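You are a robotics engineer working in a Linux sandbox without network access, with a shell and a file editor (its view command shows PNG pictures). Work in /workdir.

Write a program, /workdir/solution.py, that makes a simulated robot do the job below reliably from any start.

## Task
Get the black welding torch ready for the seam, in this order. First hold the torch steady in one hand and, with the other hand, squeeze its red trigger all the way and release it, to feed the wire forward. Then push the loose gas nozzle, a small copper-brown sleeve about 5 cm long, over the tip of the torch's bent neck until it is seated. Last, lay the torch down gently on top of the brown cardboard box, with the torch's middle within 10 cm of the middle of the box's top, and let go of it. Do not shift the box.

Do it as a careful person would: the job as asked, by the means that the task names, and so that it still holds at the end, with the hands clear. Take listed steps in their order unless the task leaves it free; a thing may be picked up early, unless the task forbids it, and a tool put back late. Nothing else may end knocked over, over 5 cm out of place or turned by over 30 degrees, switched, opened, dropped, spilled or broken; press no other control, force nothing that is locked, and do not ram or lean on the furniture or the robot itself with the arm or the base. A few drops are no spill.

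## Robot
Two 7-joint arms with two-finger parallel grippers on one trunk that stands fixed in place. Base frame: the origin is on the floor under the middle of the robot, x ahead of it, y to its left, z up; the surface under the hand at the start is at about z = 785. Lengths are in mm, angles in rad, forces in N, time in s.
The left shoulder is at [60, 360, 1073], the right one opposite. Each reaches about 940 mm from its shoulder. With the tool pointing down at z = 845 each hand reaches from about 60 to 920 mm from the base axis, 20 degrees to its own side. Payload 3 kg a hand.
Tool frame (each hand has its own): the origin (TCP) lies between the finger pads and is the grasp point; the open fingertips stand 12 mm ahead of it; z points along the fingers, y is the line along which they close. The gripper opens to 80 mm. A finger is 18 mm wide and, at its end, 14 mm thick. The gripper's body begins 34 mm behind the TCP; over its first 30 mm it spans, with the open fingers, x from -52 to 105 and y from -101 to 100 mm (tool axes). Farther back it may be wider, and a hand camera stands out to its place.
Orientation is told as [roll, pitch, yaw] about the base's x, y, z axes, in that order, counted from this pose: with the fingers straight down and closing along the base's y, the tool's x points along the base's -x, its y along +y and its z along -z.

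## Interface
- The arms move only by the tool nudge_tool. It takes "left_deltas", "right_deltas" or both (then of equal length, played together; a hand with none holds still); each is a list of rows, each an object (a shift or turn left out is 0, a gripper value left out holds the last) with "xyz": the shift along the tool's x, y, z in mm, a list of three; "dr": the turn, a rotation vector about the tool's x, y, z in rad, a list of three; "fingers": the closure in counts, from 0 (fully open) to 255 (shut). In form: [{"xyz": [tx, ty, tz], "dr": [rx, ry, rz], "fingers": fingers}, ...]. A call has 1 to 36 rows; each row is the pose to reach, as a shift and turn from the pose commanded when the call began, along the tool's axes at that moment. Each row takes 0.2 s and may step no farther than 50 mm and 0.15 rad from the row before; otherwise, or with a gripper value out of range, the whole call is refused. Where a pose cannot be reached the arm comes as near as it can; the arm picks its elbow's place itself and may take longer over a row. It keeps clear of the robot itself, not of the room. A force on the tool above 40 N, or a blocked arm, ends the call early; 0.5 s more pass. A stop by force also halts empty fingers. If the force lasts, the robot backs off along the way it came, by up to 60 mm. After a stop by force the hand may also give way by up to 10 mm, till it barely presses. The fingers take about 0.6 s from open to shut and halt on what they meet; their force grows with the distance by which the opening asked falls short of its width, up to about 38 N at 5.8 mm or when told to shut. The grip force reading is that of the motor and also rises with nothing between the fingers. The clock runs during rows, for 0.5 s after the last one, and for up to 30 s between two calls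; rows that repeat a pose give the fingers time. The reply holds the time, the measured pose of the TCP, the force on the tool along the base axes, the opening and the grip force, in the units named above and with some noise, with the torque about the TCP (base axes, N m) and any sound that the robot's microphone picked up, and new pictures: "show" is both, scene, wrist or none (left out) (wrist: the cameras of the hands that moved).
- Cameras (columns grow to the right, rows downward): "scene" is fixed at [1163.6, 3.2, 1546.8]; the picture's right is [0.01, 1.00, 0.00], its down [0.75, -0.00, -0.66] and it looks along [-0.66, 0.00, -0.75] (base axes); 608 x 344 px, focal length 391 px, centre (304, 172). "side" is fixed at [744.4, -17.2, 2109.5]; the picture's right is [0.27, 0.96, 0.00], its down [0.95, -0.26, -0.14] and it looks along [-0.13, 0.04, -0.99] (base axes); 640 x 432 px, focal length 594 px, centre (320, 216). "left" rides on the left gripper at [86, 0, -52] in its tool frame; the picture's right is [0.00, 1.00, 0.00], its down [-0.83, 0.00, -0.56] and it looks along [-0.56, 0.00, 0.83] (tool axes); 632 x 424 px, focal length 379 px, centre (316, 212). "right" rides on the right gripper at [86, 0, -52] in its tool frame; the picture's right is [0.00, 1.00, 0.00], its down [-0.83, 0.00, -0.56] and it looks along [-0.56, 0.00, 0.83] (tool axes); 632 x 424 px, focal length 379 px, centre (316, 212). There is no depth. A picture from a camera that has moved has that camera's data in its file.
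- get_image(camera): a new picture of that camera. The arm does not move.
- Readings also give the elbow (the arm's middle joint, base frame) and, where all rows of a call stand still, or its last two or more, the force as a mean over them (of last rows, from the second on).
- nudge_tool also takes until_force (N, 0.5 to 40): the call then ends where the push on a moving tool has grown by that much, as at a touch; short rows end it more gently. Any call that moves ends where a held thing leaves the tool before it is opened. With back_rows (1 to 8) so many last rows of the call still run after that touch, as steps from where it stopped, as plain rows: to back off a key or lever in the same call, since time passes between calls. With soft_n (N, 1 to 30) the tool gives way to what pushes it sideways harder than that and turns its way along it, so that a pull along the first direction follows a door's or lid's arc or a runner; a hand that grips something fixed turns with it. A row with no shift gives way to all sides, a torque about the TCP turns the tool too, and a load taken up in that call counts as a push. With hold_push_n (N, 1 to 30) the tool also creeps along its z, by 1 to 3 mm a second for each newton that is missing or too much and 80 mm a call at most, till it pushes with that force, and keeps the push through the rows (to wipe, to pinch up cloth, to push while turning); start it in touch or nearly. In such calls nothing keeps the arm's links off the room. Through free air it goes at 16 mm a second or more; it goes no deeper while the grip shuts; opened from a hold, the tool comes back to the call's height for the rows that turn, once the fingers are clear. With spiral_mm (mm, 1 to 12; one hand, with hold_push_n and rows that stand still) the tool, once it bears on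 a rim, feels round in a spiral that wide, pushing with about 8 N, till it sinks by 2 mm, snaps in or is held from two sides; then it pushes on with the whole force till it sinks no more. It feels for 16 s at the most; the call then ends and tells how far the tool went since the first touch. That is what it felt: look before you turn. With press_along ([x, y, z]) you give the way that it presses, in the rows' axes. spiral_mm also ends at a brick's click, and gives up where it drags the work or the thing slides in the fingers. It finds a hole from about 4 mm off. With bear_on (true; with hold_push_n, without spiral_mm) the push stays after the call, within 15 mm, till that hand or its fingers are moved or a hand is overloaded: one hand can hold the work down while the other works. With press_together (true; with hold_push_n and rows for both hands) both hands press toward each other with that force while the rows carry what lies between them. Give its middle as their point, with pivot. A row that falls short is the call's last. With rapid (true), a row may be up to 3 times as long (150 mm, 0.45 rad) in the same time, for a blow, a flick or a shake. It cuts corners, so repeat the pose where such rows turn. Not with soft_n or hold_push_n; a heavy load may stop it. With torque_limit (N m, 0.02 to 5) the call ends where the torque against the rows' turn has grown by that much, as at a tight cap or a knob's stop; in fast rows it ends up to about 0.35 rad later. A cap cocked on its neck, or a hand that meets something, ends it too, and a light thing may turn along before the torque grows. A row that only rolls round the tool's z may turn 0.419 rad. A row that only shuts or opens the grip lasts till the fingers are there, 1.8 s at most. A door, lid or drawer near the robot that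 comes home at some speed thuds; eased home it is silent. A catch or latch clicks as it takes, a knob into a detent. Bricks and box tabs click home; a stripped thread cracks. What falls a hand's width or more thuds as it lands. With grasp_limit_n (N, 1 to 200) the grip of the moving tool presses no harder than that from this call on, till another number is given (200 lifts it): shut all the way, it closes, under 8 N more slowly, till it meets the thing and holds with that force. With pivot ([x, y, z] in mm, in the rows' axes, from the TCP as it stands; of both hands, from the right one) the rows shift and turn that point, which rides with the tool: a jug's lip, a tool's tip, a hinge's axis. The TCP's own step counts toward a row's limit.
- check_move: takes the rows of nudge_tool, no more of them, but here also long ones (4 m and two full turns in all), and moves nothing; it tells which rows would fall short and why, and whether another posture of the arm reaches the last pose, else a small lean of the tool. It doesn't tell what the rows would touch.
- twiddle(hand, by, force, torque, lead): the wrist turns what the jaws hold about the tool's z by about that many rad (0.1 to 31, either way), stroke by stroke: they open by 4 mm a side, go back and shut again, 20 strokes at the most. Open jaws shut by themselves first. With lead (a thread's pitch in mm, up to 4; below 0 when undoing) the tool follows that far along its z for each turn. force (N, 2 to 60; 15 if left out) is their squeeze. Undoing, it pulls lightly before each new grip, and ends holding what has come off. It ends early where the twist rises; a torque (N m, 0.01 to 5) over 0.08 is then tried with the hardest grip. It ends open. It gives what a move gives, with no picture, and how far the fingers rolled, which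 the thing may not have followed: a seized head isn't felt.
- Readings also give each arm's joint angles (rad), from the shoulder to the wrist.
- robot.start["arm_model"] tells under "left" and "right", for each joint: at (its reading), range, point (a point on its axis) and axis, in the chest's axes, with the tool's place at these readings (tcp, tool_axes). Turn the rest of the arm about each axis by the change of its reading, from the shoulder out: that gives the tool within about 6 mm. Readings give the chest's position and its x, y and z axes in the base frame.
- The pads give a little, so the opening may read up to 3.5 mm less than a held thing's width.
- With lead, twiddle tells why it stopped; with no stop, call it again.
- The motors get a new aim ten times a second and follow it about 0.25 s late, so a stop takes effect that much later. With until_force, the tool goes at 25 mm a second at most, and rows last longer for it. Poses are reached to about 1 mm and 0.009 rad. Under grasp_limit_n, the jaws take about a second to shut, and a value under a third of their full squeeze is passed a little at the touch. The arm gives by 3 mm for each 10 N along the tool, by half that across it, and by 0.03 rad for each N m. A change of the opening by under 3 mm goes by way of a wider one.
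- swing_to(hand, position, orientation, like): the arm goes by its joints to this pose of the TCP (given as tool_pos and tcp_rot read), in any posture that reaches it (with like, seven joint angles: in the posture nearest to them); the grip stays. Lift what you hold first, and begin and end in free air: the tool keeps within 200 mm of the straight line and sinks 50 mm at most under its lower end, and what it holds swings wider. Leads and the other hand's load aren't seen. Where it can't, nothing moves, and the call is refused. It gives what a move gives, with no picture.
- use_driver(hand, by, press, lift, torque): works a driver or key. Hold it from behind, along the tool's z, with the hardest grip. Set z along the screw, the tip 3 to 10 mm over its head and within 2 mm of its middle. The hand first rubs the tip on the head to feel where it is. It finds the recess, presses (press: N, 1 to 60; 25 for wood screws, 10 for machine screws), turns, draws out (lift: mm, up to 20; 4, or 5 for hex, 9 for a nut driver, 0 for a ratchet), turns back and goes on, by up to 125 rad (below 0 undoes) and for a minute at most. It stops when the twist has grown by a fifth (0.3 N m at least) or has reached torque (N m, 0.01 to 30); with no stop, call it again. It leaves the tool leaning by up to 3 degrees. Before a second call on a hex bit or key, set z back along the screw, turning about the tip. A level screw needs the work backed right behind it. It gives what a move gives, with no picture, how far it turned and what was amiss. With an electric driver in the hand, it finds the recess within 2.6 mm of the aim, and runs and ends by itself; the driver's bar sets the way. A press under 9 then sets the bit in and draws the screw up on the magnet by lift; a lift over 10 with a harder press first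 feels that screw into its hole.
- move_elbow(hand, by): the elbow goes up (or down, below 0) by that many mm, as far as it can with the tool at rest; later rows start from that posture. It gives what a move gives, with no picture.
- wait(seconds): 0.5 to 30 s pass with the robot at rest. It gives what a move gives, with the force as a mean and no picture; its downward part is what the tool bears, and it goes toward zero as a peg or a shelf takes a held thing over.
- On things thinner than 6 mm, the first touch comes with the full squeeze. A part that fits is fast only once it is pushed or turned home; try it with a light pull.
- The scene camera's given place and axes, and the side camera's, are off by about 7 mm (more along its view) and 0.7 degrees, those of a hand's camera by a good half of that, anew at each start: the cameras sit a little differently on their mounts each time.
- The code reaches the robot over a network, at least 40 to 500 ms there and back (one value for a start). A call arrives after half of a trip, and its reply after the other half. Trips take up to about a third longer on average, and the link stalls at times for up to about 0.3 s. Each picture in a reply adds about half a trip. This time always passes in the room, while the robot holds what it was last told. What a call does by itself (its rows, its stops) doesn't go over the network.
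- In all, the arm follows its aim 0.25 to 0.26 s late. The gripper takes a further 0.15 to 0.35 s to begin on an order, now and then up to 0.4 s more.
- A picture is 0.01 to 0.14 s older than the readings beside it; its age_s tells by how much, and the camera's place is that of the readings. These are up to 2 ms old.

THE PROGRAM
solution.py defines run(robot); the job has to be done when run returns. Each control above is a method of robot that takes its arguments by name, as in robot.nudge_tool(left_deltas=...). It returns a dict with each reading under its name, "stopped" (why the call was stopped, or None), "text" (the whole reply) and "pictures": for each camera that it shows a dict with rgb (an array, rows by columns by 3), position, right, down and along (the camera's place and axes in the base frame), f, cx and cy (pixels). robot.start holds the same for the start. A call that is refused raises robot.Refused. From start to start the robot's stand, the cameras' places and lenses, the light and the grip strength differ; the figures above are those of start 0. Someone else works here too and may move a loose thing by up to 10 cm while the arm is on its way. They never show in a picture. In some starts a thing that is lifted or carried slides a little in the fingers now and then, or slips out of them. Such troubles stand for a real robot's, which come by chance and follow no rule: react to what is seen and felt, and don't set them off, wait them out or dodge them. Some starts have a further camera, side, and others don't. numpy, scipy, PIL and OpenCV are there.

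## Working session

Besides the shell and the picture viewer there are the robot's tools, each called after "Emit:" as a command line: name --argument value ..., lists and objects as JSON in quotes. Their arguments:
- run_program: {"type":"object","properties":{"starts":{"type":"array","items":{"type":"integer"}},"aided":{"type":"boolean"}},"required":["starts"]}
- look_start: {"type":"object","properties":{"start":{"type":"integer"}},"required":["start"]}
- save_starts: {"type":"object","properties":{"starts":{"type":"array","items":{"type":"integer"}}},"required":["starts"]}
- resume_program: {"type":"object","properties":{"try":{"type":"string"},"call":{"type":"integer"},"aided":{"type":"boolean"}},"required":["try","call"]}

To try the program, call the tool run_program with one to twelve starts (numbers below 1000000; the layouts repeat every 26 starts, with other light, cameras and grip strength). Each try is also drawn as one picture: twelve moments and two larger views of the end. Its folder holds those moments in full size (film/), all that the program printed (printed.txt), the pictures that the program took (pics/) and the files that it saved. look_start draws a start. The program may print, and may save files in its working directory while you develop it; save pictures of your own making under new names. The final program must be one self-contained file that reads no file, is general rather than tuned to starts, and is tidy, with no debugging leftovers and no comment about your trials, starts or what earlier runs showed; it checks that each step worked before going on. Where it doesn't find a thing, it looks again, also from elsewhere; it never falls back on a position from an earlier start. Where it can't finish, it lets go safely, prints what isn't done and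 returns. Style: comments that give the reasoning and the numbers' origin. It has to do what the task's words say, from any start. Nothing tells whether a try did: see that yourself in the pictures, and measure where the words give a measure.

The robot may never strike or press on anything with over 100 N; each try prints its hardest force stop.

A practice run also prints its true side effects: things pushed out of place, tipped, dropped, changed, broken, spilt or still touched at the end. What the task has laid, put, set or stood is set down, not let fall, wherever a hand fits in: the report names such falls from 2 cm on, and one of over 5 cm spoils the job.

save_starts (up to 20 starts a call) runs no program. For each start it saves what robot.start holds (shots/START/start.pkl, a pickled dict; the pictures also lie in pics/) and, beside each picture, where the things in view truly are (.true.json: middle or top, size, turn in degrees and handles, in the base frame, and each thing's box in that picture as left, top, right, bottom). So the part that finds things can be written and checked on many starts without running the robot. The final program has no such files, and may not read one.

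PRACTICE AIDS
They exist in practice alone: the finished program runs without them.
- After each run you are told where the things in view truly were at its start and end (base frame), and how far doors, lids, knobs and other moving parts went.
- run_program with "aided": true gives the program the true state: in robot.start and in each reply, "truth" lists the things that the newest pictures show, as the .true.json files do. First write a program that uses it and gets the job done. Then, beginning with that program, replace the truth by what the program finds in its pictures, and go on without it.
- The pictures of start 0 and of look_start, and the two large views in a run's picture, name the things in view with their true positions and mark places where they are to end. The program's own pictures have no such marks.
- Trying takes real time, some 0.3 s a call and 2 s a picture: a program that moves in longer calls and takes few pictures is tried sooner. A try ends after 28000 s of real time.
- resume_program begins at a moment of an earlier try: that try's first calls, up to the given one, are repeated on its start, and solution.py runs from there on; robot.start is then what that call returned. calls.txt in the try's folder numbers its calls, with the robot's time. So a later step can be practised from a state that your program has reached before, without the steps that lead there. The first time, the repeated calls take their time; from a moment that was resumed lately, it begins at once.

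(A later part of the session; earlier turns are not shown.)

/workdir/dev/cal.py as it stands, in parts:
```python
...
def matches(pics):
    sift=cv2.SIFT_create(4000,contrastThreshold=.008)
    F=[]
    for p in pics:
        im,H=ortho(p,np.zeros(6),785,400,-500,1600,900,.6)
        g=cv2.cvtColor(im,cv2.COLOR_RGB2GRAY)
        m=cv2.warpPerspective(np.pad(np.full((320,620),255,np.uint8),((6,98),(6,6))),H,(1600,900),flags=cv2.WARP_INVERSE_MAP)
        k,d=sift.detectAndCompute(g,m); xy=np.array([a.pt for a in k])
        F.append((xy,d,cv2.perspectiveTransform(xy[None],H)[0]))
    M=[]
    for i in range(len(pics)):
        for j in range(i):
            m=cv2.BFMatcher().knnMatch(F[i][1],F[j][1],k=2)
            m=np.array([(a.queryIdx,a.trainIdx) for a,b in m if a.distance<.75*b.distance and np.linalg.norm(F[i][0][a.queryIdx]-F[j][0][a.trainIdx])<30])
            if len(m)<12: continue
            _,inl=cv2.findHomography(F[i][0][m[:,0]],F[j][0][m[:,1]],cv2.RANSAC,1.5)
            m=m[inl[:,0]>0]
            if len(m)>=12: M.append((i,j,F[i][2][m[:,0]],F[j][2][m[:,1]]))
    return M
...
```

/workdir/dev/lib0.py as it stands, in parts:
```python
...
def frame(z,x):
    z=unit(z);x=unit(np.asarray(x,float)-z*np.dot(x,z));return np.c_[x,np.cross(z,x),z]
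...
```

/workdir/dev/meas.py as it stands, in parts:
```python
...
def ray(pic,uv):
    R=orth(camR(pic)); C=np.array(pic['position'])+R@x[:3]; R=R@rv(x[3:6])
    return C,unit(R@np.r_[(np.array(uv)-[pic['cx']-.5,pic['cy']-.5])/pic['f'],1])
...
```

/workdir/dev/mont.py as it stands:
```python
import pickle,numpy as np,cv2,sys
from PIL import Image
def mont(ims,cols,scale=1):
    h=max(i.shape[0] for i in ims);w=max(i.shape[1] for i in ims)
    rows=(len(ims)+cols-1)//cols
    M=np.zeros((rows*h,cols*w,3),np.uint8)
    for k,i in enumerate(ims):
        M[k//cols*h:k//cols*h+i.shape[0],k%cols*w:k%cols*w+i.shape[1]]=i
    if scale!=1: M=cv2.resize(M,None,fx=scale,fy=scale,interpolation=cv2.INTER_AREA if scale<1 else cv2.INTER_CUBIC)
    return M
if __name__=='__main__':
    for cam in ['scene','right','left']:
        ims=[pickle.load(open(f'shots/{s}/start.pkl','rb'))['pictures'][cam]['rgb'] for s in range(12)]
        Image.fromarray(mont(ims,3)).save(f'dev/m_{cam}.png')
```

```bash
cd /workdir; cat > dev/p1_base.py <<'E'
"""Feed the wire of a welding torch, push its gas nozzle on and lay it on the carton.

Lengths are in mm, angles in rad, forces in N.  A pose is a pair (place, axes); the
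axes are the columns of a 3 x 3 matrix, in the robot's base frame.
"""
from collections import namedtuple

import cv2
import numpy as np
from scipy.ndimage import maximum_filter
from scipy.optimize import least_squares
from scipy.spatial.transform import Rotation

# ----------------------------------------------------------------------------- geometry

X, Y, Z = np.eye(3)
DOWN = np.diag([-1.0, 1.0, -1.0])  # the tool's axes at roll = pitch = yaw = 0


class Trouble(Exception):
    """A step did not work; the text says what was seen or felt."""


def unit(v):
    v = np.asarray(v, float)
    return v / np.maximum(np.linalg.norm(v, axis=-1, keepdims=True), 1e-9)


def turn(vector):
    """The matrix (or matrices) of a rotation vector."""
    return Rotation.from_rotvec(np.asarray(vector, float)).as_matrix()


def turn_of(matrix):
    return Rotation.from_matrix(matrix).as_rotvec()


def axes(z, x):
    """Right-handed axes with this z, and with x as near to the given one as can be."""
    z = unit(z)
    x = unit(x - z * np.dot(x, z))
    return np.column_stack([x, np.cross(z, x), z])


def heading(v):
    return np.arctan2(v[1], v[0])


class Pose(namedtuple("Pose", "p R")):
    def at(self, local):
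        """Points given in this frame, in the base frame."""
        return self.p + np.asarray(local, float) @ self.R.T

    def local(self, points):
        return (np.asarray(points, float) - self.p) @ self.R

    def __mul__(self, other):
        return Pose(self.at(other.p), self.R @ other.R)

    def inverse(self):
        return Pose(-self.p @ self.R, self.R.T)

    def shifted(self, by):
        return Pose(self.p + by, self.R)

    def turned(self, vector, about):
        """This pose after a turn (base axes) about a point."""
        Q = turn(vector)
        return Pose(about + Q @ (self.p - about), Q @ self.R)


E
cat > dev/p2_shapes.py <<'E'
# ------------------------------------------------------------------- the things' shapes

DARK, WARM, RED, PLAIN = range(4)  # how a part looks; PLAIN: told by its outline alone


class Shape:
    """A thing as a chain of round slices, for drawing its outline from any side.

    parts: (look, function of s giving the centre line, [(s, radius), ...], spacing).
    rims:  (centre, axis, radius, face) of sharp circular edges; face is +1 or -1 where
           the whole circle shows from that end of the axis, and 0 for a mere seam.
    """

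    def __init__(self, parts, rims):
        rows = []
        for look, line, profile, spacing in parts:
            s_at, r_at = np.transpose(profile)
            count = max(2, round((s_at[-1] - s_at[0]) / spacing))
            for s in s_at[0] + (np.arange(count) + 0.5) / count * (s_at[-1] - s_at[0]):
                slope = np.interp(s + 0.5, s_at, r_at) - np.interp(s - 0.5, s_at, r_at)
                along = unit(line(s + 0.1) - line(s - 0.1))
                rows.append([*line(s), *along, np.interp(s, s_at, r_at), slope, look])
        rows = np.array(rows)
        self.centre, self.along = rows[:, :3], rows[:, 3:6]
        self.radius, self.slope, self.look = rows[:, 6], rows[:, 7], rows[:, 8].astype(int)
        self.rims = [np.array(column, float) for column in zip(*rims)]

    def outline(self, eye):
        """Edge points, their directions and whether they show, all in the thing's frame.

        eye holds one place of the camera (in that frame) for each pose to be tried.
        The two sides of all slices come first, then the rims.
        """
        ray = self.centre - eye[:, None]
        ray -= self.along * np.sum(ray * self.along, -1, keepdims=True)
        gap = np.linalg.norm(ray, axis=-1, keepdims=True)
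        ray /= gap + 1e-9
        side = np.cross(self.along, ray)
        radius, slope = self.radius[:, None], self.slope[:, None]
        # From close by, the line of sight grazes a slice a little short of its middle.
        short = np.minimum(radius / (gap + 1e-9), 0.95)
        points, runs, shows = [], [], []
        for sign in (1, -1):
            out = sign * side * np.sqrt(1 - short ** 2) - ray * short
            points.append(self.centre + radius * out)
            runs.append(self.along + slope * out)
            shows.append(gap[..., 0] > 1.3 * self.radius)
        centre, axis, radius, face = self.rims
        back = eye[:, None] - centre
        ahead = np.sum(back * axis, -1)
        near = unit(back - axis * ahead[..., None])
        side = np.cross(axis, near)
        for angle in np.radians([0, 40, -40, 90, -90, 140, -140, 180]):
            points.append(centre + radius[:, None] * (near * np.cos(angle) + side * np.sin(angle)))
            runs.append(side * np.cos(angle) - near * np.sin(angle))
            facing = ahead * face / np.linalg.norm(back, axis=-1)
            shows.append(facing > 0.3 if abs(angle) > 1 else (facing > -0.3) | (face == 0))
        return np.concatenate(points, 1), np.concatenate(runs, 1), np.concatenate(shows, 1)


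# The torch's frame: x runs along the handle toward the neck, from the front screw; y is
# the side of the trigger, to which the neck also bends.  The sizes were measured in
# top views of the torch, taken with a calibrated hand camera.
HANDLE_RADIUS = 17.5
BEND, BEND_RADIUS = np.radians(50), 40.0
KNEE = np.array([125.4, 0.0, 0.0])  # where the handle's axis and the tip's axis meet
TIP_AXIS = np.array([np.cos(BEND), np.sin(BEND), 0.0])
COLLAR_BACK, COLLAR, HOLDER_END, TIP_END = 38.2, 44.2, 72.5, 97.6  # along the tip's axis


def handle_line(s):
    return s * X


def tip_line(s):
    return KNEE + s * TIP_AXIS


def bend_line(s):
    start = KNEE - BEND_RADIUS * np.tan(BEND / 2) * X
    return start + BEND_RADIUS * (np.sin(s / BEND_RADIUS) * X + (1 - np.cos(s / BEND_RADIUS)) * Y)


def make_torch():
    lead_in = BEND_RADIUS * np.tan(BEND / 2)
    handle = [(-138, 13), (-125, 18.5), (-102, 16.7), (-36, 16.3), (-12, 18), (21, 16.5), (29, 10.5)]
    return Shape(
        [(DARK, handle_line, [(-182, 8.5), (-140, 12.5)], 10),
         (DARK, handle_line, handle, 7),
         (RED, lambda s: s * X + 25.3 * Y, [(-44, 4.4), (5, 4.4)], 6),
         (WARM, handle_line, [(30, 9.2), (39, 9.2)], 4),
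         (WARM, handle_line, [(42, 6.5), (KNEE[0] - lead_in, 6.5)], 5),
         (WARM, bend_line, [(0, 6.5), (BEND * BEND_RADIUS, 6.5)], 4),
         (WARM, tip_line, [(lead_in, 6.5), (COLLAR_BACK - 2, 6.5)], 4),
         (DARK, tip_line, [(COLLAR_BACK + 1, 9), (COLLAR - 1, 9)], 2),
         (WARM, tip_line, [(COLLAR + 3, 5.3), (HOLDER_END - 1, 5.3)], 3),
         (WARM, tip_line, [(HOLDER_END + 2, 2.8), (TIP_END - 1, 2.8)], 3)],
        [(29 * X, X, 9.2, 0), (40 * X, X, 9.2, 0),
         (tip_line(COLLAR_BACK), TIP_AXIS, 9, 0), (tip_line(COLLAR), TIP_AXIS, 9, 0),
         (tip_line(HOLDER_END), TIP_AXIS, 5.3, 0), (tip_line(TIP_END), TIP_AXIS, 2.8, 0)])


TORCH = make_torch()

# The nozzle's frame: z runs from its narrow end to its mouth, the wide end, which goes
# onto the torch first and on which it stands.  Measured like the torch.
NOZZLE_LENGTH, NOZZLE_RADIUS = 53.0, 9.0
NOZZLE = Shape(
    [(WARM, lambda s: s * Z, [(1, 7.3), (18, NOZZLE_RADIUS), (NOZZLE_LENGTH - 1, NOZZLE_RADIUS)], 2.5)],
    [(0 * Z, Z, 7.2, -1), (0 * Z, Z, 5.7, -1), (NOZZLE_LENGTH * Z, Z, NOZZLE_RADIUS, 1)])


E
cat > dev/p3_vision.py <<'E'
# ----------------------------------------------------------------------------- pictures

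def ramp(value, low, high):
    return np.clip((value - low) / (high - low), 0, 1)


class View:
    """A picture with its camera.  mount is the correction of the camera's given pose."""

    def __init__(self, picture, mount=np.zeros(6), hidden=()):
        self.picture = picture
        u, _, vt = np.linalg.svd(np.column_stack([picture[k] for k in ("right", "down", "along")]))
        self.given = Pose(np.array(picture["position"], float), u @ vt)
        self.f = picture["f"]
        self.middle = np.array([picture["cx"], picture["cy"]]) - 0.5
        self.height, self.width = picture["rgb"].shape[:2]
        self.set_mount(mount)
        # Logarithms make contrasts independent of the exposure, and taking off the
        # picture's median removes the colour cast.
        self.log = np.log(picture["rgb"].astype(np.float32) + 8)
        self.log -= np.median(self.log[::4, ::4].reshape(-1, 3), 0)
        self.clear = np.ones((self.height, self.width), np.uint8)
        for corners in hidden:
            pixels, depth = self.project(corners)
            if depth.min() > 5:
                cv2.fillConvexPoly(self.clear, cv2.convexHull(pixels.round().astype(np.int32)), 0)
        self.cache = {}

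    def set_mount(self, mount):
        self.camera = self.given * Pose(mount[:3], turn(mount[3:6]))

    def project(self, points):
        seen = self.camera.local(points)
        return self.middle + self.f * seen[..., :2] / np.maximum(seen[..., 2:], 1), seen[..., 2]

    def on_level(self, pixels, z):
        """Where the lines of sight through these pixels meet the level z."""
        rays = np.column_stack([(pixels - self.middle) / self.f, np.ones(len(pixels))]) @ self.camera.R.T
        return self.camera.p + rays * ((z - self.camera.p[2]) / rays[:, 2:])

    def shows(self, pixels, depth):
        u, v = pixels[..., 0], pixels[..., 1]
        inside = (depth > 15) & (u > 2) & (u < self.width - 3) & (v > 2) & (v < self.height - 3)
        return inside & (self.pick(self.clear, pixels) > 0)

    def pick(self, image, pixels):
        u = np.clip(pixels[..., 0] + 0.5, 0, self.width - 1).astype(np.int32)
        v = np.clip(pixels[..., 1] + 0.5, 0, self.height - 1).astype(np.int32)
        return image[v, u]

    def channels(self, blur):
        """Brightness, red over green and green over blue."""
        red, green, blue = cv2.split(cv2.GaussianBlur(self.log, (0, 0), blur))
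        return (red + green + blue) / 3, red - green, green - blue

    def contrast(self):
        """Three channels for finding edges; colour differences are small, so count more."""
        if "contrast" not in self.cache:
            bright, (_, red, yellow) = self.channels(0.7)[0], self.channels(1.2)
            self.cache["contrast"] = cv2.merge([bright, 2 * red, 2 * yellow])
        return self.cache["contrast"]

    def cues(self, blur=0):
        """Edge direction (as a doubled angle, 2 channels) and how DARK, WARM and RED it is."""
        if 0 not in self.cache:
            du, dv = (cv2.Sobel(self.contrast(), cv2.CV_32F, *d, scale=1 / 8) for d in ((1, 0), (0, 1)))
            a, b = (du * du - dv * dv).sum(2), 2 * (du * dv).sum(2)
            # Steps of over about 4 % a pixel count alike; the table's stains stay below.
            strength = np.hypot(a, b) + 0.04 ** 2
            bright, red, yellow = self.channels(1.0)
            dark = ramp(-bright, 0.1, 0.4) * (1 - ramp(red, 0.1, 0.2))
            warm = ramp(red + yellow, 0.05, 0.22)
            self.cache[0] = np.dstack([a / strength, b / strength, dark, warm, ramp(red, 0.15, 0.32)])
        if blur not in self.cache:
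            soft = np.dstack([cv2.GaussianBlur(c, (0, 0), blur) for c in np.moveaxis(self.cache[0], 2, 0)])
            soft[..., :2] *= np.hypot(1, blur / 1.5)  # gives a line back the height it lost
            self.cache[blur] = soft
        return self.cache[blur]


class Map:
    """A grid of square cells on a level plane; rows run along x, columns along y."""

    def __init__(self, middle, half, cell):
        self.corner, self.cell = np.asarray(middle, float)[:2] - half, cell
        self.size = int(2 * half / cell)

    def to_pixels(self, view, z):
        """The homography from (column, row) to the view's pixels."""
        lens = np.array([[view.f, 0, view.middle[0]], [0, view.f, view.middle[1]], [0, 0, 1]])
        origin = np.append(self.corner, z) - view.camera.p
        return lens @ view.camera.R.T @ np.column_stack([self.cell * Y, self.cell * X, origin])

    def draw(self, view, image, z):
        """The image laid on the level z, and the cells that the view shows."""
        H, size = self.to_pixels(view, z), (self.size, self.size)
        flags = cv2.INTER_LINEAR | cv2.WARP_INVERSE_MAP
        rows, columns = np.ogrid[:self.size, :self.size]
        seen = cv2.warpPerspective(view.clear.astype(np.float32), H, size, flags=flags) > 0.99
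        seen &= H[2, 0] * columns + H[2, 1] * rows + H[2, 2] > 0
        return cv2.warpPerspective(image, H, size, flags=flags, borderMode=cv2.BORDER_REPLICATE), seen

    def place(self, row, column):
        return self.corner + self.cell * np.stack([row, column], -1)


def peaks(score, spacing, count):
    """Rows and columns of the highest local maxima."""
    rows, columns = np.nonzero((score == maximum_filter(score, spacing)) & (score > 0))
    order = np.argsort(-score[rows, columns])[:count]
    return zip(rows[order], columns[order])


def match_stains(first, second, grid, z):
    """Pixel pairs that show the same patch of the table's stains in two views."""
    layers = []
    for view in (first, second):
        image, seen = grid.draw(view, view.log.mean(2), z)
        image = cv2.GaussianBlur(image, (0, 0), 1) - cv2.GaussianBlur(image, (0, 0), 5)
        layers.append((image, seen))
    (a, seen_a), (b, seen_b) = layers
    half, reach = 14, 16  # in cells: the patch, and how far a camera's error may move it
    size = 2 * (half + reach) + 1
    usable = cv2.erode((seen_a & seen_b).astype(np.uint8), np.ones((size, size), np.uint8), borderValue=0)
    pairs = []
    for row, column in np.argwhere(usable[::20, ::20]) * 20:
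        patch = a[row - half:row + half + 1, column - half:column + half + 1]
        field = b[row - half - reach:row + half + reach + 1, column - half - reach:column + half + reach + 1]
        fit = cv2.matchTemplate(field, patch, cv2.TM_CCOEFF_NORMED)
        _, best, _, (i, j) = cv2.minMaxLoc(fit)
        if best < 0.7 or not (0 < i < 2 * reach and 0 < j < 2 * reach):
            continue
        n = fit[j - 1:j + 2, i - 1:i + 2].astype(float)
        cross = (n[2, 2] + n[0, 0] - n[0, 2] - n[2, 0]) / 4
        bend = -np.array([[n[1, 0] + n[1, 2] - 2 * best, cross], [cross, n[0, 1] + n[2, 1] - 2 * best]])
        if np.linalg.eigvalsh(bend)[0] < 0.02:  # a straight edge fixes only one direction
            continue
        fine = np.linalg.solve(bend, [(n[1, 2] - n[1, 0]) / 2, (n[2, 1] - n[0, 1]) / 2])
        pairs.append([[column, row], [column + i - reach + fine[0], row + j - reach + fine[1]]])
    if not pairs:
        return np.zeros((0, 2)), np.zeros((0, 2))
    pairs = np.array(pairs, float)
    return [cv2.perspectiveTransform(pairs[None, :, k], grid.to_pixels(view, z))[0]
            for k, view in enumerate((first, second))]


def calibrate(views, middle, table):
    """A hand camera's true seat on its mount, and the table's height.

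    The seat is off by some 4 mm, far too much for the nozzle.  But the table's stains
    must fall on the same spots from whichever side the hand looks at them, and that
    fixes it to a few tenths of a mm.  Returns (mount, table, matches that agree).
    """
    grid = Map(middle, 280, 0.8)
    x = np.zeros(7)
    spread = np.array([6, 6, 6, 0.01, 0.01, 0.01, 3])
    for _ in range(2):
        matches = [(a, b, *match_stains(a, b, grid, table + x[6]))
                   for k, a in enumerate(views) for b in views[:k]]

        def misses(x):
            for view in views:
                view.set_mount(x[:6])
            return np.concatenate([(a.on_level(p, table + x[6]) - b.on_level(q, table + x[6]))[:, :2]
                                   for a, b, p, q in matches])

        for scale in (2.0, 0.3):  # things that stand on the table give false matches
            x = least_squares(lambda x: np.append(misses(x), 0.3 * x / spread), x,
                              x_scale=spread, loss="cauchy", f_scale=scale).x
        agreeing = int(np.sum(np.linalg.norm(misses(x), axis=1) < 0.5))
    return x[:6], table + x[6], agreeing


# ---------------------------------------------------------- fitting a shape to pictures

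def project_outline(shape, view, p, R):
    """The outline in a view for many poses: pixels, unit normals, and whether they show."""
    points, runs, shows = shape.outline(np.einsum("ni,nij->nj", view.camera.p - p, R))
    to_base = R.transpose(0, 2, 1)
    pixels, depth = view.project(p[:, None] + points @ to_base)
    run = view.project(p[:, None] + (points + 0.5 * runs) @ to_base)[0] - pixels
    return points, pixels, unit(run[..., ::-1] * [1, -1]), shows & view.shows(pixels, depth)


def likeness(shape, views, p, R, slack):
    """How well each pose fits the views, from 0 to about 1, forgiving slack mm of error.

    Half of it comes from edges that run along the outline, half from each slice having
    its part's colour.  What a view doesn't show counts as middling.
    """
    total, count = 0.0, len(shape.radius)
    looks = np.minimum(shape.look, RED)
    weight = np.where(shape.look == RED, 2.0, 1.0) * (shape.look != PLAIN)
    for view in views:
        _, pixels, normal, shows = project_outline(shape, view, p, R)
        centres, depth = view.project(p[:, None] + shape.centre @ R.transpose(0, 2, 1))
        distance = np.median(depth.clip(40))
        blur = 2.0 ** np.clip(np.round(np.log2(slack * view.f / distance)), 0, 5)
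        cues = view.cues(blur)
        cue = view.pick(cues, pixels)
        nu, nv = normal[..., 0], normal[..., 1]
        edge = np.clip(cue[..., 0] * (nu * nu - nv * nv) + cue[..., 1] * 2 * nu * nv, -0.3, 1)
        edge = np.where(shows, edge, 0.3)
        colour = np.take_along_axis(view.pick(cues, centres), 2 + looks[None, :, None], 2)[..., 0]
        colour = np.where(view.shows(centres, depth), colour, 0.4)
        total += 0.5 * edge[:, :2 * count].mean(1) + 0.5 * colour @ weight / weight.sum()
    return total / len(views)


def vary(pose, pivot, steps):
    """Poses for rows of steps: shifts and turns about a pivot, all in the thing's frame."""
    R = pose.R @ turn(steps[:, 3:])
    return pose.at(pivot + steps[:, :3]) - R @ pivot, R


def search(shape, views, guess, pivot, spread, slacks, tries=1500):
    """The best-fitting pose within about the spread (3 shifts, 3 turns) of a guess."""
    random = np.random.default_rng(0)
    spread = np.asarray(spread, float)
    reach = np.sqrt(np.mean(np.cross(np.eye(3)[:, None], shape.centre - pivot) ** 2, 1).sum(1))
    steps = random.normal(size=(tries, 6)) * spread
    steps[0] = 0
    for slack in slacks:
        stride = np.minimum(spread, slack * np.append(np.ones(3), 1 / reach))
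        for scale in (1.5, 0.7):
            score = likeness(shape, views, *vary(guess, pivot, steps), slack)
            score -= 0.004 * np.sum((steps / spread) ** 2, 1)
            best = steps[np.argsort(-score)[:8]]
            steps = np.repeat(best, 30, 0)
            steps += random.normal(size=steps.shape) * stride * scale * (np.arange(240) % 30 > 0)[:, None]
    p, R = vary(guess, pivot, best[:1])
    return Pose(p[0], R[0])


def find_edges(view, pixels, normal, reach):
    """How far along each normal the nearest clear edge lies (pixels), and its strength."""
    offsets = np.arange(-reach - 1, reach + 1.01, 0.5)
    profile = 0
    for aside in (-1.5, 0, 1.5):
        line = (pixels + aside * normal[:, ::-1] * [1, -1])[:, None] + offsets[:, None] * normal[:, None]
        profile = profile + cv2.remap(view.contrast(), line.astype(np.float32), None, cv2.INTER_LINEAR,
                                      borderMode=cv2.BORDER_REPLICATE) / 3
    step = np.linalg.norm(profile[:, 2:] - profile[:, :-2], axis=2)
    before, here, after = step[:, :-2], step[:, 1:-1], step[:, 2:]
    offsets = offsets[2:-2]
    merit = np.sqrt(here) * ((here >= before) & (here > after)) * np.exp(-(offsets / reach) ** 2)
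    at = np.arange(len(pixels)), merit.argmax(1)
    fine = 0.25 * (after[at] - before[at]) / np.maximum(2 * here[at] - before[at] - after[at], 1e-6)
    return offsets[at[1]] + fine, np.where(merit[at] > 0, here[at], 0)


def refine(shape, views, pose, pivot, spread, guess=None):
    """Moves the outline onto the edges, to a fraction of a pixel.

    The spread ties what the views leave open to the guess.  Returns the pose and the
    share of the visible outline that lies within a pixel of an edge.
    """
    guess = guess or pose
    spread = np.asarray(spread, float)
    nudges = np.diag([0.1, 0.1, 0.1, 0.001, 0.001, 0.001])
    for reach in (6, 5, 4, 3, 3, 2.5, 2.5):
        p, R = vary(pose, pivot, nudges)
        slopes, misses, weights = [], [], []
        for view in views:
            points, pixels, normal, shows = (a[0] for a in project_outline(shape, view, pose.p[None], pose.R[None]))
            if shows.any():
                points, pixels, normal = points[shows], pixels[shows], normal[shows]
                miss, strength = find_edges(view, pixels, normal, reach)
                moved = view.project(p[:, None] + points @ R.transpose(0, 2, 1))[0] - pixels
                slopes.append(np.sum(moved * normal, -1).T / nudges.diagonal())
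                misses.append(miss)
                weights.append(ramp(strength, 0.012, 0.06))
        if not misses:
            return pose, 0.0
        slopes, misses, weights = map(np.concatenate, (slopes, misses, weights))
        off = np.append(guess.local(pose.at(pivot)) - pivot, turn_of(guess.R.T @ pose.R))
        step = np.zeros(6)
        for _ in range(4):
            # Neighbouring edge points err alike, so together they count as a quarter.
            w = 0.25 * weights / (1 + ((misses - slopes @ step) / (0.35 * reach)) ** 2) ** 2
            step = np.linalg.solve(slopes.T * w @ slopes + np.diag(spread ** -2),
                                   slopes.T @ (w * misses) - off / spread ** 2)
        p, R = vary(pose, pivot, step[None])
        pose = Pose(p[0], R[0])
    return pose, float(np.mean((abs(misses - slopes @ step) < 1) & (weights > 0.2)))


E
cat > dev/dv.py <<'E'
import sys,pickle,glob,time
sys.path.insert(0,'/workdir/dev')
from mont import mont
from PIL import Image
for f in sorted(glob.glob('/workdir/dev/p[0-9]_*.py')): exec(compile(open(f).read(),f,'exec'))
np.set_printoptions(precision=3,suppress=True,linewidth=170)
def rpy2R(r): return Rotation.from_euler('xyz',r).as_matrix()@DOWN
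def toolpose(l,h): return Pose(np.array(l['last'][h+'_tool_pos']),rpy2R(l['last'][h+'_tcp_rot']))
def fingers_(pose,w):
    out=[]
    for s in (1,-1):
        out.append(pose.at([[x,s*y,z] for x in(-14,14) for y in (w/2-4,w/2+19) for z in (17,-14)]+[[x,s*y,-34] for x in (-15,15) for y in (w/2,w/2+32)]))
    return out
def mkview(l,mount=np.zeros(6)):
    h=l['cam']
    return View(l['pic'],mount,fingers_(toolpose(l,h),l['last'][h+'_gripper_width']) if h in('left','right') else ())
def overlay(view,items,scale=1,crop=None):
    im=view.picture['rgb'].copy(); im[view.clear==0]//=2
    im=cv2.resize(im,None,fx=scale,fy=scale,interpolation=cv2.INTER_CUBIC); allp=[]
    for shape,pose in items:
        _,px,n,sh=(a[0] for a in project_outline(shape,view,pose.p[None],pose.R[None]))
        for q in px[sh]: cv2.circle(im,tuple((((q+.5)*scale-.5)*16).round().astype(int).tolist()),10 if scale<2 else 14,(0,255,0),-1,cv2.LINE_AA,4)
        allp+=list(px[sh])
    if crop and allp:
        c=(np.min(allp,0)+np.max(allp,0))/2*scale
        im=cv2.getRectSubPix(im,crop,tuple(c.round()))
    return im
def save(ims,cols,scale=1): Image.fromarray(mont(ims,cols,scale)).save('/workdir/dev/v.png')
def level(a): return turn(a*Z)
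E
cat > dev/t.py <<'E'
exec(open('/workdir/dev/dv.py').read())
out={}
for d in sorted(glob.glob('runs/008*')):
    L=pickle.load(open(d+'/log.pkl','rb'))
    for h,mid in (('right',[560,-110]),('left',[600,190])):
        vs=[mkview(l) for l in L if l['cam']==h]
        t=time.time();m,z,n=calibrate(vs,mid,785); t=time.time()-t
        m2,z2,n2=calibrate(vs[:3],mid,785)
        print(d[-3:],h,m[:3],m[3:]*1000,round(z,2),n,'|3 views diff',(m2-m)[:3],round(z2,2),n2,round(t,1))
        out[d,h]=m
pickle.dump(out,open('dev/mounts.pkl','wb'))
E
python3 dev/t.py
```

```text
101 right [-2.827 -1.718  4.728] [ 2.568 10.656  0.593] 785.07 909 |3 views diff [ 0.006  0.195 -0.121] 785.18 492 1.1
101 left [ 3.386 -2.177  6.215] [ 4.604 -1.805  0.849] 784.43 1266 |3 views diff [-0.388 -0.063  0.776] 784.43 793 1.0
102 right [ 0.894  3.452 -1.783] [ 8.624 -6.869 -5.538] 785.07 940 |3 views diff [ 0.195 -0.209  2.57 ] 784.88 512 0.8
102 left [ 4.839  2.384 -0.959] [ 1.958  8.025 -1.301] 783.86 1249 |3 views diff [ 0.397 -0.07   2.108] 783.79 811 0.7
103 right [2.919 4.725 2.333] [-8.845 -6.599  1.502] 784.45 1090 |3 views diff [-0.033 -0.323  1.454] 784.27 523 0.7
103 left [ 0.661 -1.888  5.4  ] [ 0.622  4.23  -2.916] 783.83 1313 |3 views diff [ 0.321 -0.191  1.255] 783.7 754 0.8
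104 right [ 2.387  2.903 -2.39 ] [-4.526  1.999  3.77 ] 785.46 932 |3 views diff [-0.315  0.339 -0.783] 785.62 523 1.0
104 left [ -1.197   2.695 -11.568] [-0.492 -1.907  0.809] 784.17 1343 |3 views diff [ 0.007 -0.061 -0.065] 784.11 875 0.7
105 right [-0.938 -0.921  4.454] [-6.033  7.348  1.365] 786.0 1064 |3 views diff [ 0.105  0.085 -0.525] 786.04 511 0.7
105 left [-2.769 -0.925 -8.712] [-4.31   5.26   7.834] 784.66 1434 |3 views diff [-0.143  0.069 -1.122] 784.76 823 0.7
106 right [-0.366 -0.097  4.35 ] [ 2.517 -0.681  3.335] 784.88 965 |3 views diff [-0.263 -0.048  1.568] 784.84 500 0.6
106 left [-1.582 -1.844 -4.99 ] [ 5.352 -2.717 -0.072] 784.38 1405 |3 views diff [-0.077 -0.012  0.152] 784.35 855 0.7
107 right [ 2.083 -4.31   8.182] [-3.181 -1.09   3.638] 785.11 912 |3 views diff [ 0.065 -0.053 -0.448] 785.11 484 0.7
107 left [-0.4   -4.01  -4.363] [-1.072 -5.068  3.924] 784.6 1420 |3 views diff [ 0.186  0.077 -1.907] 784.73 871 0.7
108 right [ 0.068  2.118 -1.896] [ 3.275 -0.338  2.131] 784.6 916 |3 views diff [-0.314  0.228  2.99 ] 784.78 495 0.7
108 left [ 2.701  1.497 -7.272] [-2.618  2.078  2.438] 785.18 1286 |3 views diff [ 0.02  -0.081  0.784] 785.12 832 0.8
```

```bash
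cd /workdir; cat > dev/t.py <<'E'
exec(open('/workdir/dev/dv.py').read())
for d in sorted(glob.glob('runs/008*'))[::2]+['runs/003_start0']:
    L=pickle.load(open(d+'/log.pkl','rb'))
    for h,mid in (('right',[560,-110]),('left',[600,190])):
        ls=[l for l in L if l['cam']==h];vs=[mkview(l) for l in ls]
        m,z,n=calibrate(vs,mid,785)
        grid=Map(mid,280,.8);s=''
        for k,a in enumerate(vs[:5]):
            for j,b in enumerate(vs[:k]):
                p,q=match_stains(a,b,grid,z)
                if len(p)<10: continue
                e=(a.on_level(p,z)-b.on_level(q,z))[:,:2]; md=np.median(e,0)
                s+=f' {k}{j}:{md[0]:.2f},{md[1]:.2f}~{np.median(abs(e-md)):.2f}'
        print(d[-3:],h,s)
        print('     cam in tool',[ (toolpose(l,h).local(v.given.p)-[86.4,0,-51.8]).round(1).tolist() for l,v in zip(ls,vs)][:4],[l['pic']['age_s'] for l in ls][:4])
E
python3 dev/t.py
```

```text
101 right  10:0.04,0.03~0.06 20:0.03,0.05~0.08 21:-0.02,-0.01~0.09 30:0.02,0.03~0.12 31:-0.03,0.01~0.12 32:-0.01,-0.01~0.12
     cam in tool [[0.4, -0.2, -0.3], [0.2, 0.2, -0.3], [0.1, 0.5, -0.3], [0.2, 0.2, -0.5]] [0.035, 0.027, 0.035, 0.016]
101 left  10:0.01,0.12~0.06 20:0.02,0.13~0.06 21:0.03,0.02~0.05 30:-0.01,0.05~0.09 31:-0.01,-0.06~0.06 32:-0.08,-0.04~0.09
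     cam in tool [[0.1, -0.1, 0.3], [0.0, 0.3, -0.1], [0.0, -0.3, 0.3], [0.3, 0.3, 0.2]] [0.022, 0.047, 0.038, 0.019]
103 right  10:-0.02,-0.12~0.09 20:-0.01,-0.05~0.09 21:-0.00,0.02~0.13 30:0.01,-0.01~0.08 31:0.04,0.03~0.10 32:-0.00,0.11~0.10
     cam in tool [[0.4, -0.3, -0.6], [-0.1, 0.1, -0.4], [0.3, 0.1, -0.3], [0.2, 0.3, -0.3]] [0.128, 0.118, 0.118, 0.133]
103 left  10:0.02,-0.05~0.11 20:-0.05,-0.10~0.08 21:-0.03,0.02~0.13 30:0.01,-0.06~0.08 31:0.04,0.05~0.08 32:-0.01,0.00~0.08
     cam in tool [[-0.2, 0.1, 0.0], [-0.1, -0.2, 0.2], [-0.2, -0.4, 0.3], [-0.5, 0.2, 0.2]] [0.13, 0.124, 0.12, 0.128]
105 right  10:0.01,0.02~0.07 20:0.02,0.07~0.08 21:-0.00,0.01~0.07 30:0.06,0.01~0.07 31:-0.01,-0.01~0.07 32:0.00,-0.01~0.06
     cam in tool [[0.1, -0.2, -0.0], [-0.2, 0.1, -0.3], [-0.0, 0.0, -0.2], [-0.2, 0.0, -0.0]] [0.034, 0.032, 0.038, 0.027]
105 left  10:-0.00,0.00~0.08 20:0.02,-0.02~0.10 21:0.02,-0.01~0.09 30:-0.00,0.02~0.08 31:-0.03,0.00~0.06 32:0.01,-0.01~0.10
     cam in tool [[0.6, 0.8, 0.4], [0.1, 0.2, 0.1], [-0.1, -0.1, 0.6], [-0.1, 0.6, -0.1]] [0.046, 0.034, 0.03, 0.019]
107 right  10:0.01,-0.06~0.07 20:0.03,-0.00~0.08 21:-0.03,0.01~0.09 30:0.02,-0.02~0.07 31:0.01,0.04~0.07 32:-0.03,0.01~0.07
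     cam in tool [[0.6, -0.0, -0.6], [-0.2, 0.1, -0.4], [-0.1, -0.4, -0.2], [0.0, -0.1, -0.3]] [0.048, 0.04, 0.034, 0.037]
107 left  10:0.00,-0.11~0.07 20:0.01,-0.12~0.06 21:-0.02,-0.01~0.05 30:-0.01,-0.04~0.07 31:0.00,0.04~0.05 32:0.05,0.05~0.06
     cam in tool [[0.0, 0.1, -0.2], [-0.5, -0.0, -0.1], [-0.2, -0.0, 0.0], [0.2, 0.4, -0.0]] [0.023, 0.023, 0.05, 0.043]
rt0 right  10:0.18,-0.10~0.12 20:0.00,0.20~0.10 40:0.08,0.17~0.06 42:0.10,-0.06~0.14
     cam in tool [[-0.3, 0.1, -0.0], [-0.0, 0.5, 0.2], [0.1, -0.1, 0.0], [0.1, -0.1, -0.1]] [0.112, 0.103, 0.118, 0.098]
rt0 left  10:0.04,0.08~0.10 20:-0.09,-0.19~0.21 21:-0.04,-0.20~0.14
     cam in tool [[0.3, -0.5, -0.1], [0.2, -0.3, 0.1], [-0.4, -0.5, 0.1]] [0.112, 0.124, 0.113]
```

```bash
cd /workdir; cat > dev/t.py <<'E'
exec(open('/workdir/dev/dv.py').read())
CAM=Pose(np.array([86.4,0,-51.8]),np.array([[0,1,0],[-.8266,0,-.5628],[-.5628,0,.8266]]).T)
def lookp(t,d,yaw,pitch,roll):
    R=turn(yaw*Z)@turn(pitch*Y)@turn(roll*X)@DOWN
    c=np.asarray(t,float)-d*(R@CAM.R[:,2]); return Pose(c-R@CAM.p,R)
G=np.array([[x,y,785.] for x in range(450,900,25) for y in range(-100,500,25)]); G=G[(G[:,0]<740)]
def cov(specs):
    n=len(specs);H=np.zeros((7+6*n,)*2);Js=[];vis=[]
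    for k,s in enumerate(specs):
        c=lookp([600+s[4],190+s[5],785],*s[:4])*CAM
        q=c.local(G);uv=q[:,:2]/q[:,2:]*379
        vis.append((abs(uv[:,0])<270)&(uv[:,1]>-170)&(uv[:,1]<80)&(q[:,2]>0))
        d=(G-c.p);P=np.eye(3)[None]-d[:,:,None]/d[:,2,None,None]*Z[None,None]
        J=np.zeros((len(G),3,7+6*n))
        J6=np.concatenate([P@c.R,P@np.cross(c.R.T[None],d[:,None]).transpose(0,2,1)],2)
        J[:,:,:6]=J6;J[:,:,7+6*k:13+6*k]=J6;J[:,:,6]=d/d[:,2:];Js.append(J[:,:2])
    for a in range(n):
        for b in range(a):
            J=(Js[a]-Js[b])[vis[a]&vis[b]].reshape(-1,7+6*n);H+=J.T@J/.3**2
    H+=np.diag(np.r_[[6]*3,[.01]*3,3,([.12]*3+[.0003]*3)*n]**-2.)
    C=np.linalg.inv(H);return np.sqrt(np.diag(CAM.R@C[:3,:3]@CAM.R.T)),np.sqrt(np.diag(C)[3:7])
print(cov([(400,0,.55,0,0,0),(340,.8,.25,-.2,0,0),(340,-.7,.3,.15,0,0),(420,-.15,-.1,0,120,-170)]))
rng=np.random.default_rng(0)
lo=np.array([200,-1.3,-.2,-.45,-60,-80]);hi=np.array([400,1.3,.7,.45,60,80])
def cost(S):
    c=cov([(400,0,.55,0,0,0)]+list(S))[0]; pen=0
    for s in S:
        p=lookp([600+s[4],190+s[5],785],*s[:4]); pen+=max(0,935-p.at([[0,100,-34],[0,-100,-34],[0,0,12],[100,0,-40]])[:,2].min())*.02+max(0,p.p[0]-660)*.02+max(0,400-p.p[0])*.02
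    return np.linalg.norm(c*[1,1,.7])+pen
for n in (3,5):
    S=rng.uniform(lo,hi,(n,6));c=cost(S)
    for it in range(1500):
        T=S.copy();k=rng.integers(n);T[k]=np.clip(T[k]+rng.normal(size=6)*(hi-lo)*rng.choice([.05,.3]),lo,hi);e=cost(T)
        if e<c:S,c=T,e
    print(n,cov([(400,0,.55,0,0,0)]+list(S)))
    for s in S: print(s.round(2),lookp([600+s[4],190+s[5],785],*s[:4]).p.round())
E
python3 dev/t.py
```

```text
(array([0.249, 0.186, 0.384]), array([0.   , 0.   , 0.001, 0.443]))
3 (array([0.119, 0.107, 0.226]), array([0.   , 0.   , 0.   , 0.182]))
[287.85  -1.29  -0.2    0.2   60.   -80.  ] [593. 205. 949.]
[285.79   1.3   -0.2   -0.19  31.12  80.  ] [568. 174. 948.]
[398.14  -0.64   0.7    0.45 -60.   -78.36] [ 512.  -18. 1065.]
5 (array([0.097, 0.088, 0.168]), array([0.   , 0.   , 0.   , 0.136]))
[281.78  -0.19  -0.2    0.02  60.    -0.49] [554. 206. 948.]
[285.76  -1.07  -0.16  -0.3   60.   -80.  ] [660. 225. 947.]
[255.58  -1.3    0.69  -0.01 -56.2   77.49] [561. 212. 944.]
[397.01   0.93   0.7   -0.45 -59.14  72.07] [ 477.  378. 1064.]
[282.48   1.26   0.     0.45  -6.12  80.  ] [647. 177. 949.]
```

```bash
cd /workdir; cat > dev/t.py <<'E'
exec(open('/workdir/dev/dv.py').read())
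L=pickle.load(open('runs/003_start0/log.pkl','rb'))
vs=[mkview(l) for l in L if l['cam']=='right']
m,z,n=calibrate(vs,[560,-110],785);print(m,z,n)
g=Pose(np.array([566.9,-50.8,803.5]),level(np.radians(126)))
t=time.time();P=search(TORCH,vs[:1]+vs[6:],g,np.zeros(3),[10,10,1,.3,.03,.1],[8,4,2]);print(P.p,np.degrees(Rotation.from_matrix(P.R).as_euler('xyz')),time.time()-t)
t=time.time();P,q=refine(TORCH,vs,P,np.zeros(3),[10,10,10,.3,.1,.1]);print(P.p,np.degrees(Rotation.from_matrix(P.R).as_euler('xyz')),q,time.time()-t)
print(likeness(TORCH,vs,P.p[None],P.R[None],1))
# residual radius per slice
N=len(TORCH.radius);A=[]
for v in vs:
    pts,px,nr,sh=(a[0] for a in project_outline(TORCH,v,P.p[None],P.R[None]))
    miss,st=find_edges(v,px,nr,4);d=v.project(P.at(pts))[1];miss=np.where(sh&(st>.02),miss*d/v.f,np.nan)
    c=v.project(P.at(TORCH.centre))[0]
    o=np.sign(np.sum((px[:2*N]-np.r_[c,c])*nr[:2*N],1));mm=miss[:2*N]*o
    sg=np.sign(((pts[:N]-TORCH.centre)*np.cross(Z,TORCH.along)).sum(1))
    A.append(np.c_[(mm[:N]+mm[N:])/2,(mm[:N]-mm[N:])/2*sg])
import warnings;warnings.simplefilter('ignore')
A=np.nanmedian(A,0)
print(' | '.join(f'{c[0]:.0f},{c[1]:.0f} r{r+a[0]:.1f} o{a[1]:.1f}' for c,r,a in zip(TORCH.centre,TORCH.radius,A)))
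save([overlay(vs[i],[(TORCH,P)],1.5) for i in (1,3,4,6)],2)
E
python3 dev/t.py
```

```text
[ 2.505 -2.051  5.363 -0.006  0.001 -0.005] 785.2488538846102 435
[561.211 -57.474 803.292] [ -4.765  -0.838 129.574] 1.2240304946899414
[560.219 -56.28  805.003] [  1.92    0.798 130.396] 0.6985210466439136 0.10529136657714844
[0.578]
-177,-0 r8.9 o1.0 | -166,-0 r9.9 o1.5 | -156,-0 r11.1 o1.0 | -145,-0 r11.6 o1.0 | -135,-0 r13.6 o0.4 | -128,-0 r16.1 o-0.1 | -121,-0 r18.1 o0.0 | -114,-0 r17.7 o0.1 | -107,-0 r16.9 o0.1 | -100,-0 r16.5 o0.2 | -93,-0 r16.5 o0.1 | -86,-0 r16.5 o0.1 | -79,-0 r16.4 o-0.0 | -72,-0 r16.9 o-0.0 | -65,-0 r17.1 o-0.3 | -58,-0 r16.9 o0.2 | -51,-0 r16.7 o-0.2 | -44,-0 r16.1 o-0.3 | -37,-0 r16.0 o-0.5 | -30,-0 r16.2 o-0.1 | -23,-0 r16.9 o-0.2 | -16,-0 r19.0 o0.6 | -9,-0 r19.2 o0.8 | -2,-0 r17.0 o-0.8 | 5,0 r16.9 o-0.5 | 12,0 r16.7 o-0.3 | 19,0 r16.3 o-0.3 | 26,0 r12.7 o0.6 | -41,25 r4.5 o0.1 | -35,25 r4.4 o0.3 | -29,25 r4.2 o0.2 | -23,25 r4.1 o0.2 | -16,25 r4.1 o0.2 | -10,25 r4.0 o0.2 | -4,25 r4.0 o0.0 | 2,25 r4.1 o0.2 | 32,0 r10.2 o0.2 | 37,0 r10.2 o0.2 | 44,0 r6.6 o0.1 | 49,0 r6.6 o0.1 | 54,0 r6.6 o0.1 | 59,0 r6.6 o0.1 | 64,0 r6.5 o0.0 | 69,0 r6.6 o-0.0 | 74,0 r6.5 o-0.0 | 79,0 r6.6 o-0.1 | 84,0 r6.6 o-0.1 | 89,0 r6.6 o-0.1 | 94,0 r6.6 o-0.1 | 99,0 r6.6 o-0.2 | 104,0 r6.6 o-0.2 | 109,0 r6.6 o-0.0 | 113,0 r6.6 o0.1 | 116,1 r6.5 o0.2 | 120,2 r6.5 o0.5 | 124,4 r6.5 o0.3 | 127,6 r6.6 o0.7 | 130,8 r6.6 o0.4 | 133,10 r6.6 o0.3 | 136,13 r6.6 o0.2 | 139,16 r6.7 o-0.0 | 142,19 r6.6 o-0.3 | 144,23 r6.5 o-0.1 | 147,26 r6.6 o-0.1 | 151,31 r8.8 o-0.2 | 153,32 r8.7 o-0.1 | 157,37 r5.0 o-0.1 | 159,40 r5.0 o-0.2 | 161,42 r5.1 o-0.1 | 163,44 r5.0 o-0.0 | 165,47 r5.2 o0.0 | 166,49 r4.9 o-0.0 | 168,51 r5.0 o-0.1 | 170,54 r5.2 o-0.0 | 174,58 r2.3 o0.1 | 176,61 r2.2 o0.2 | 178,63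 r2.4 o-0.3 | 180,66 r2.4 o-0.3 | 182,68 r2.4 o-0.2 | 184,70 r2.3 o-0.1 | 186,73 r2.4 o-0.1
```

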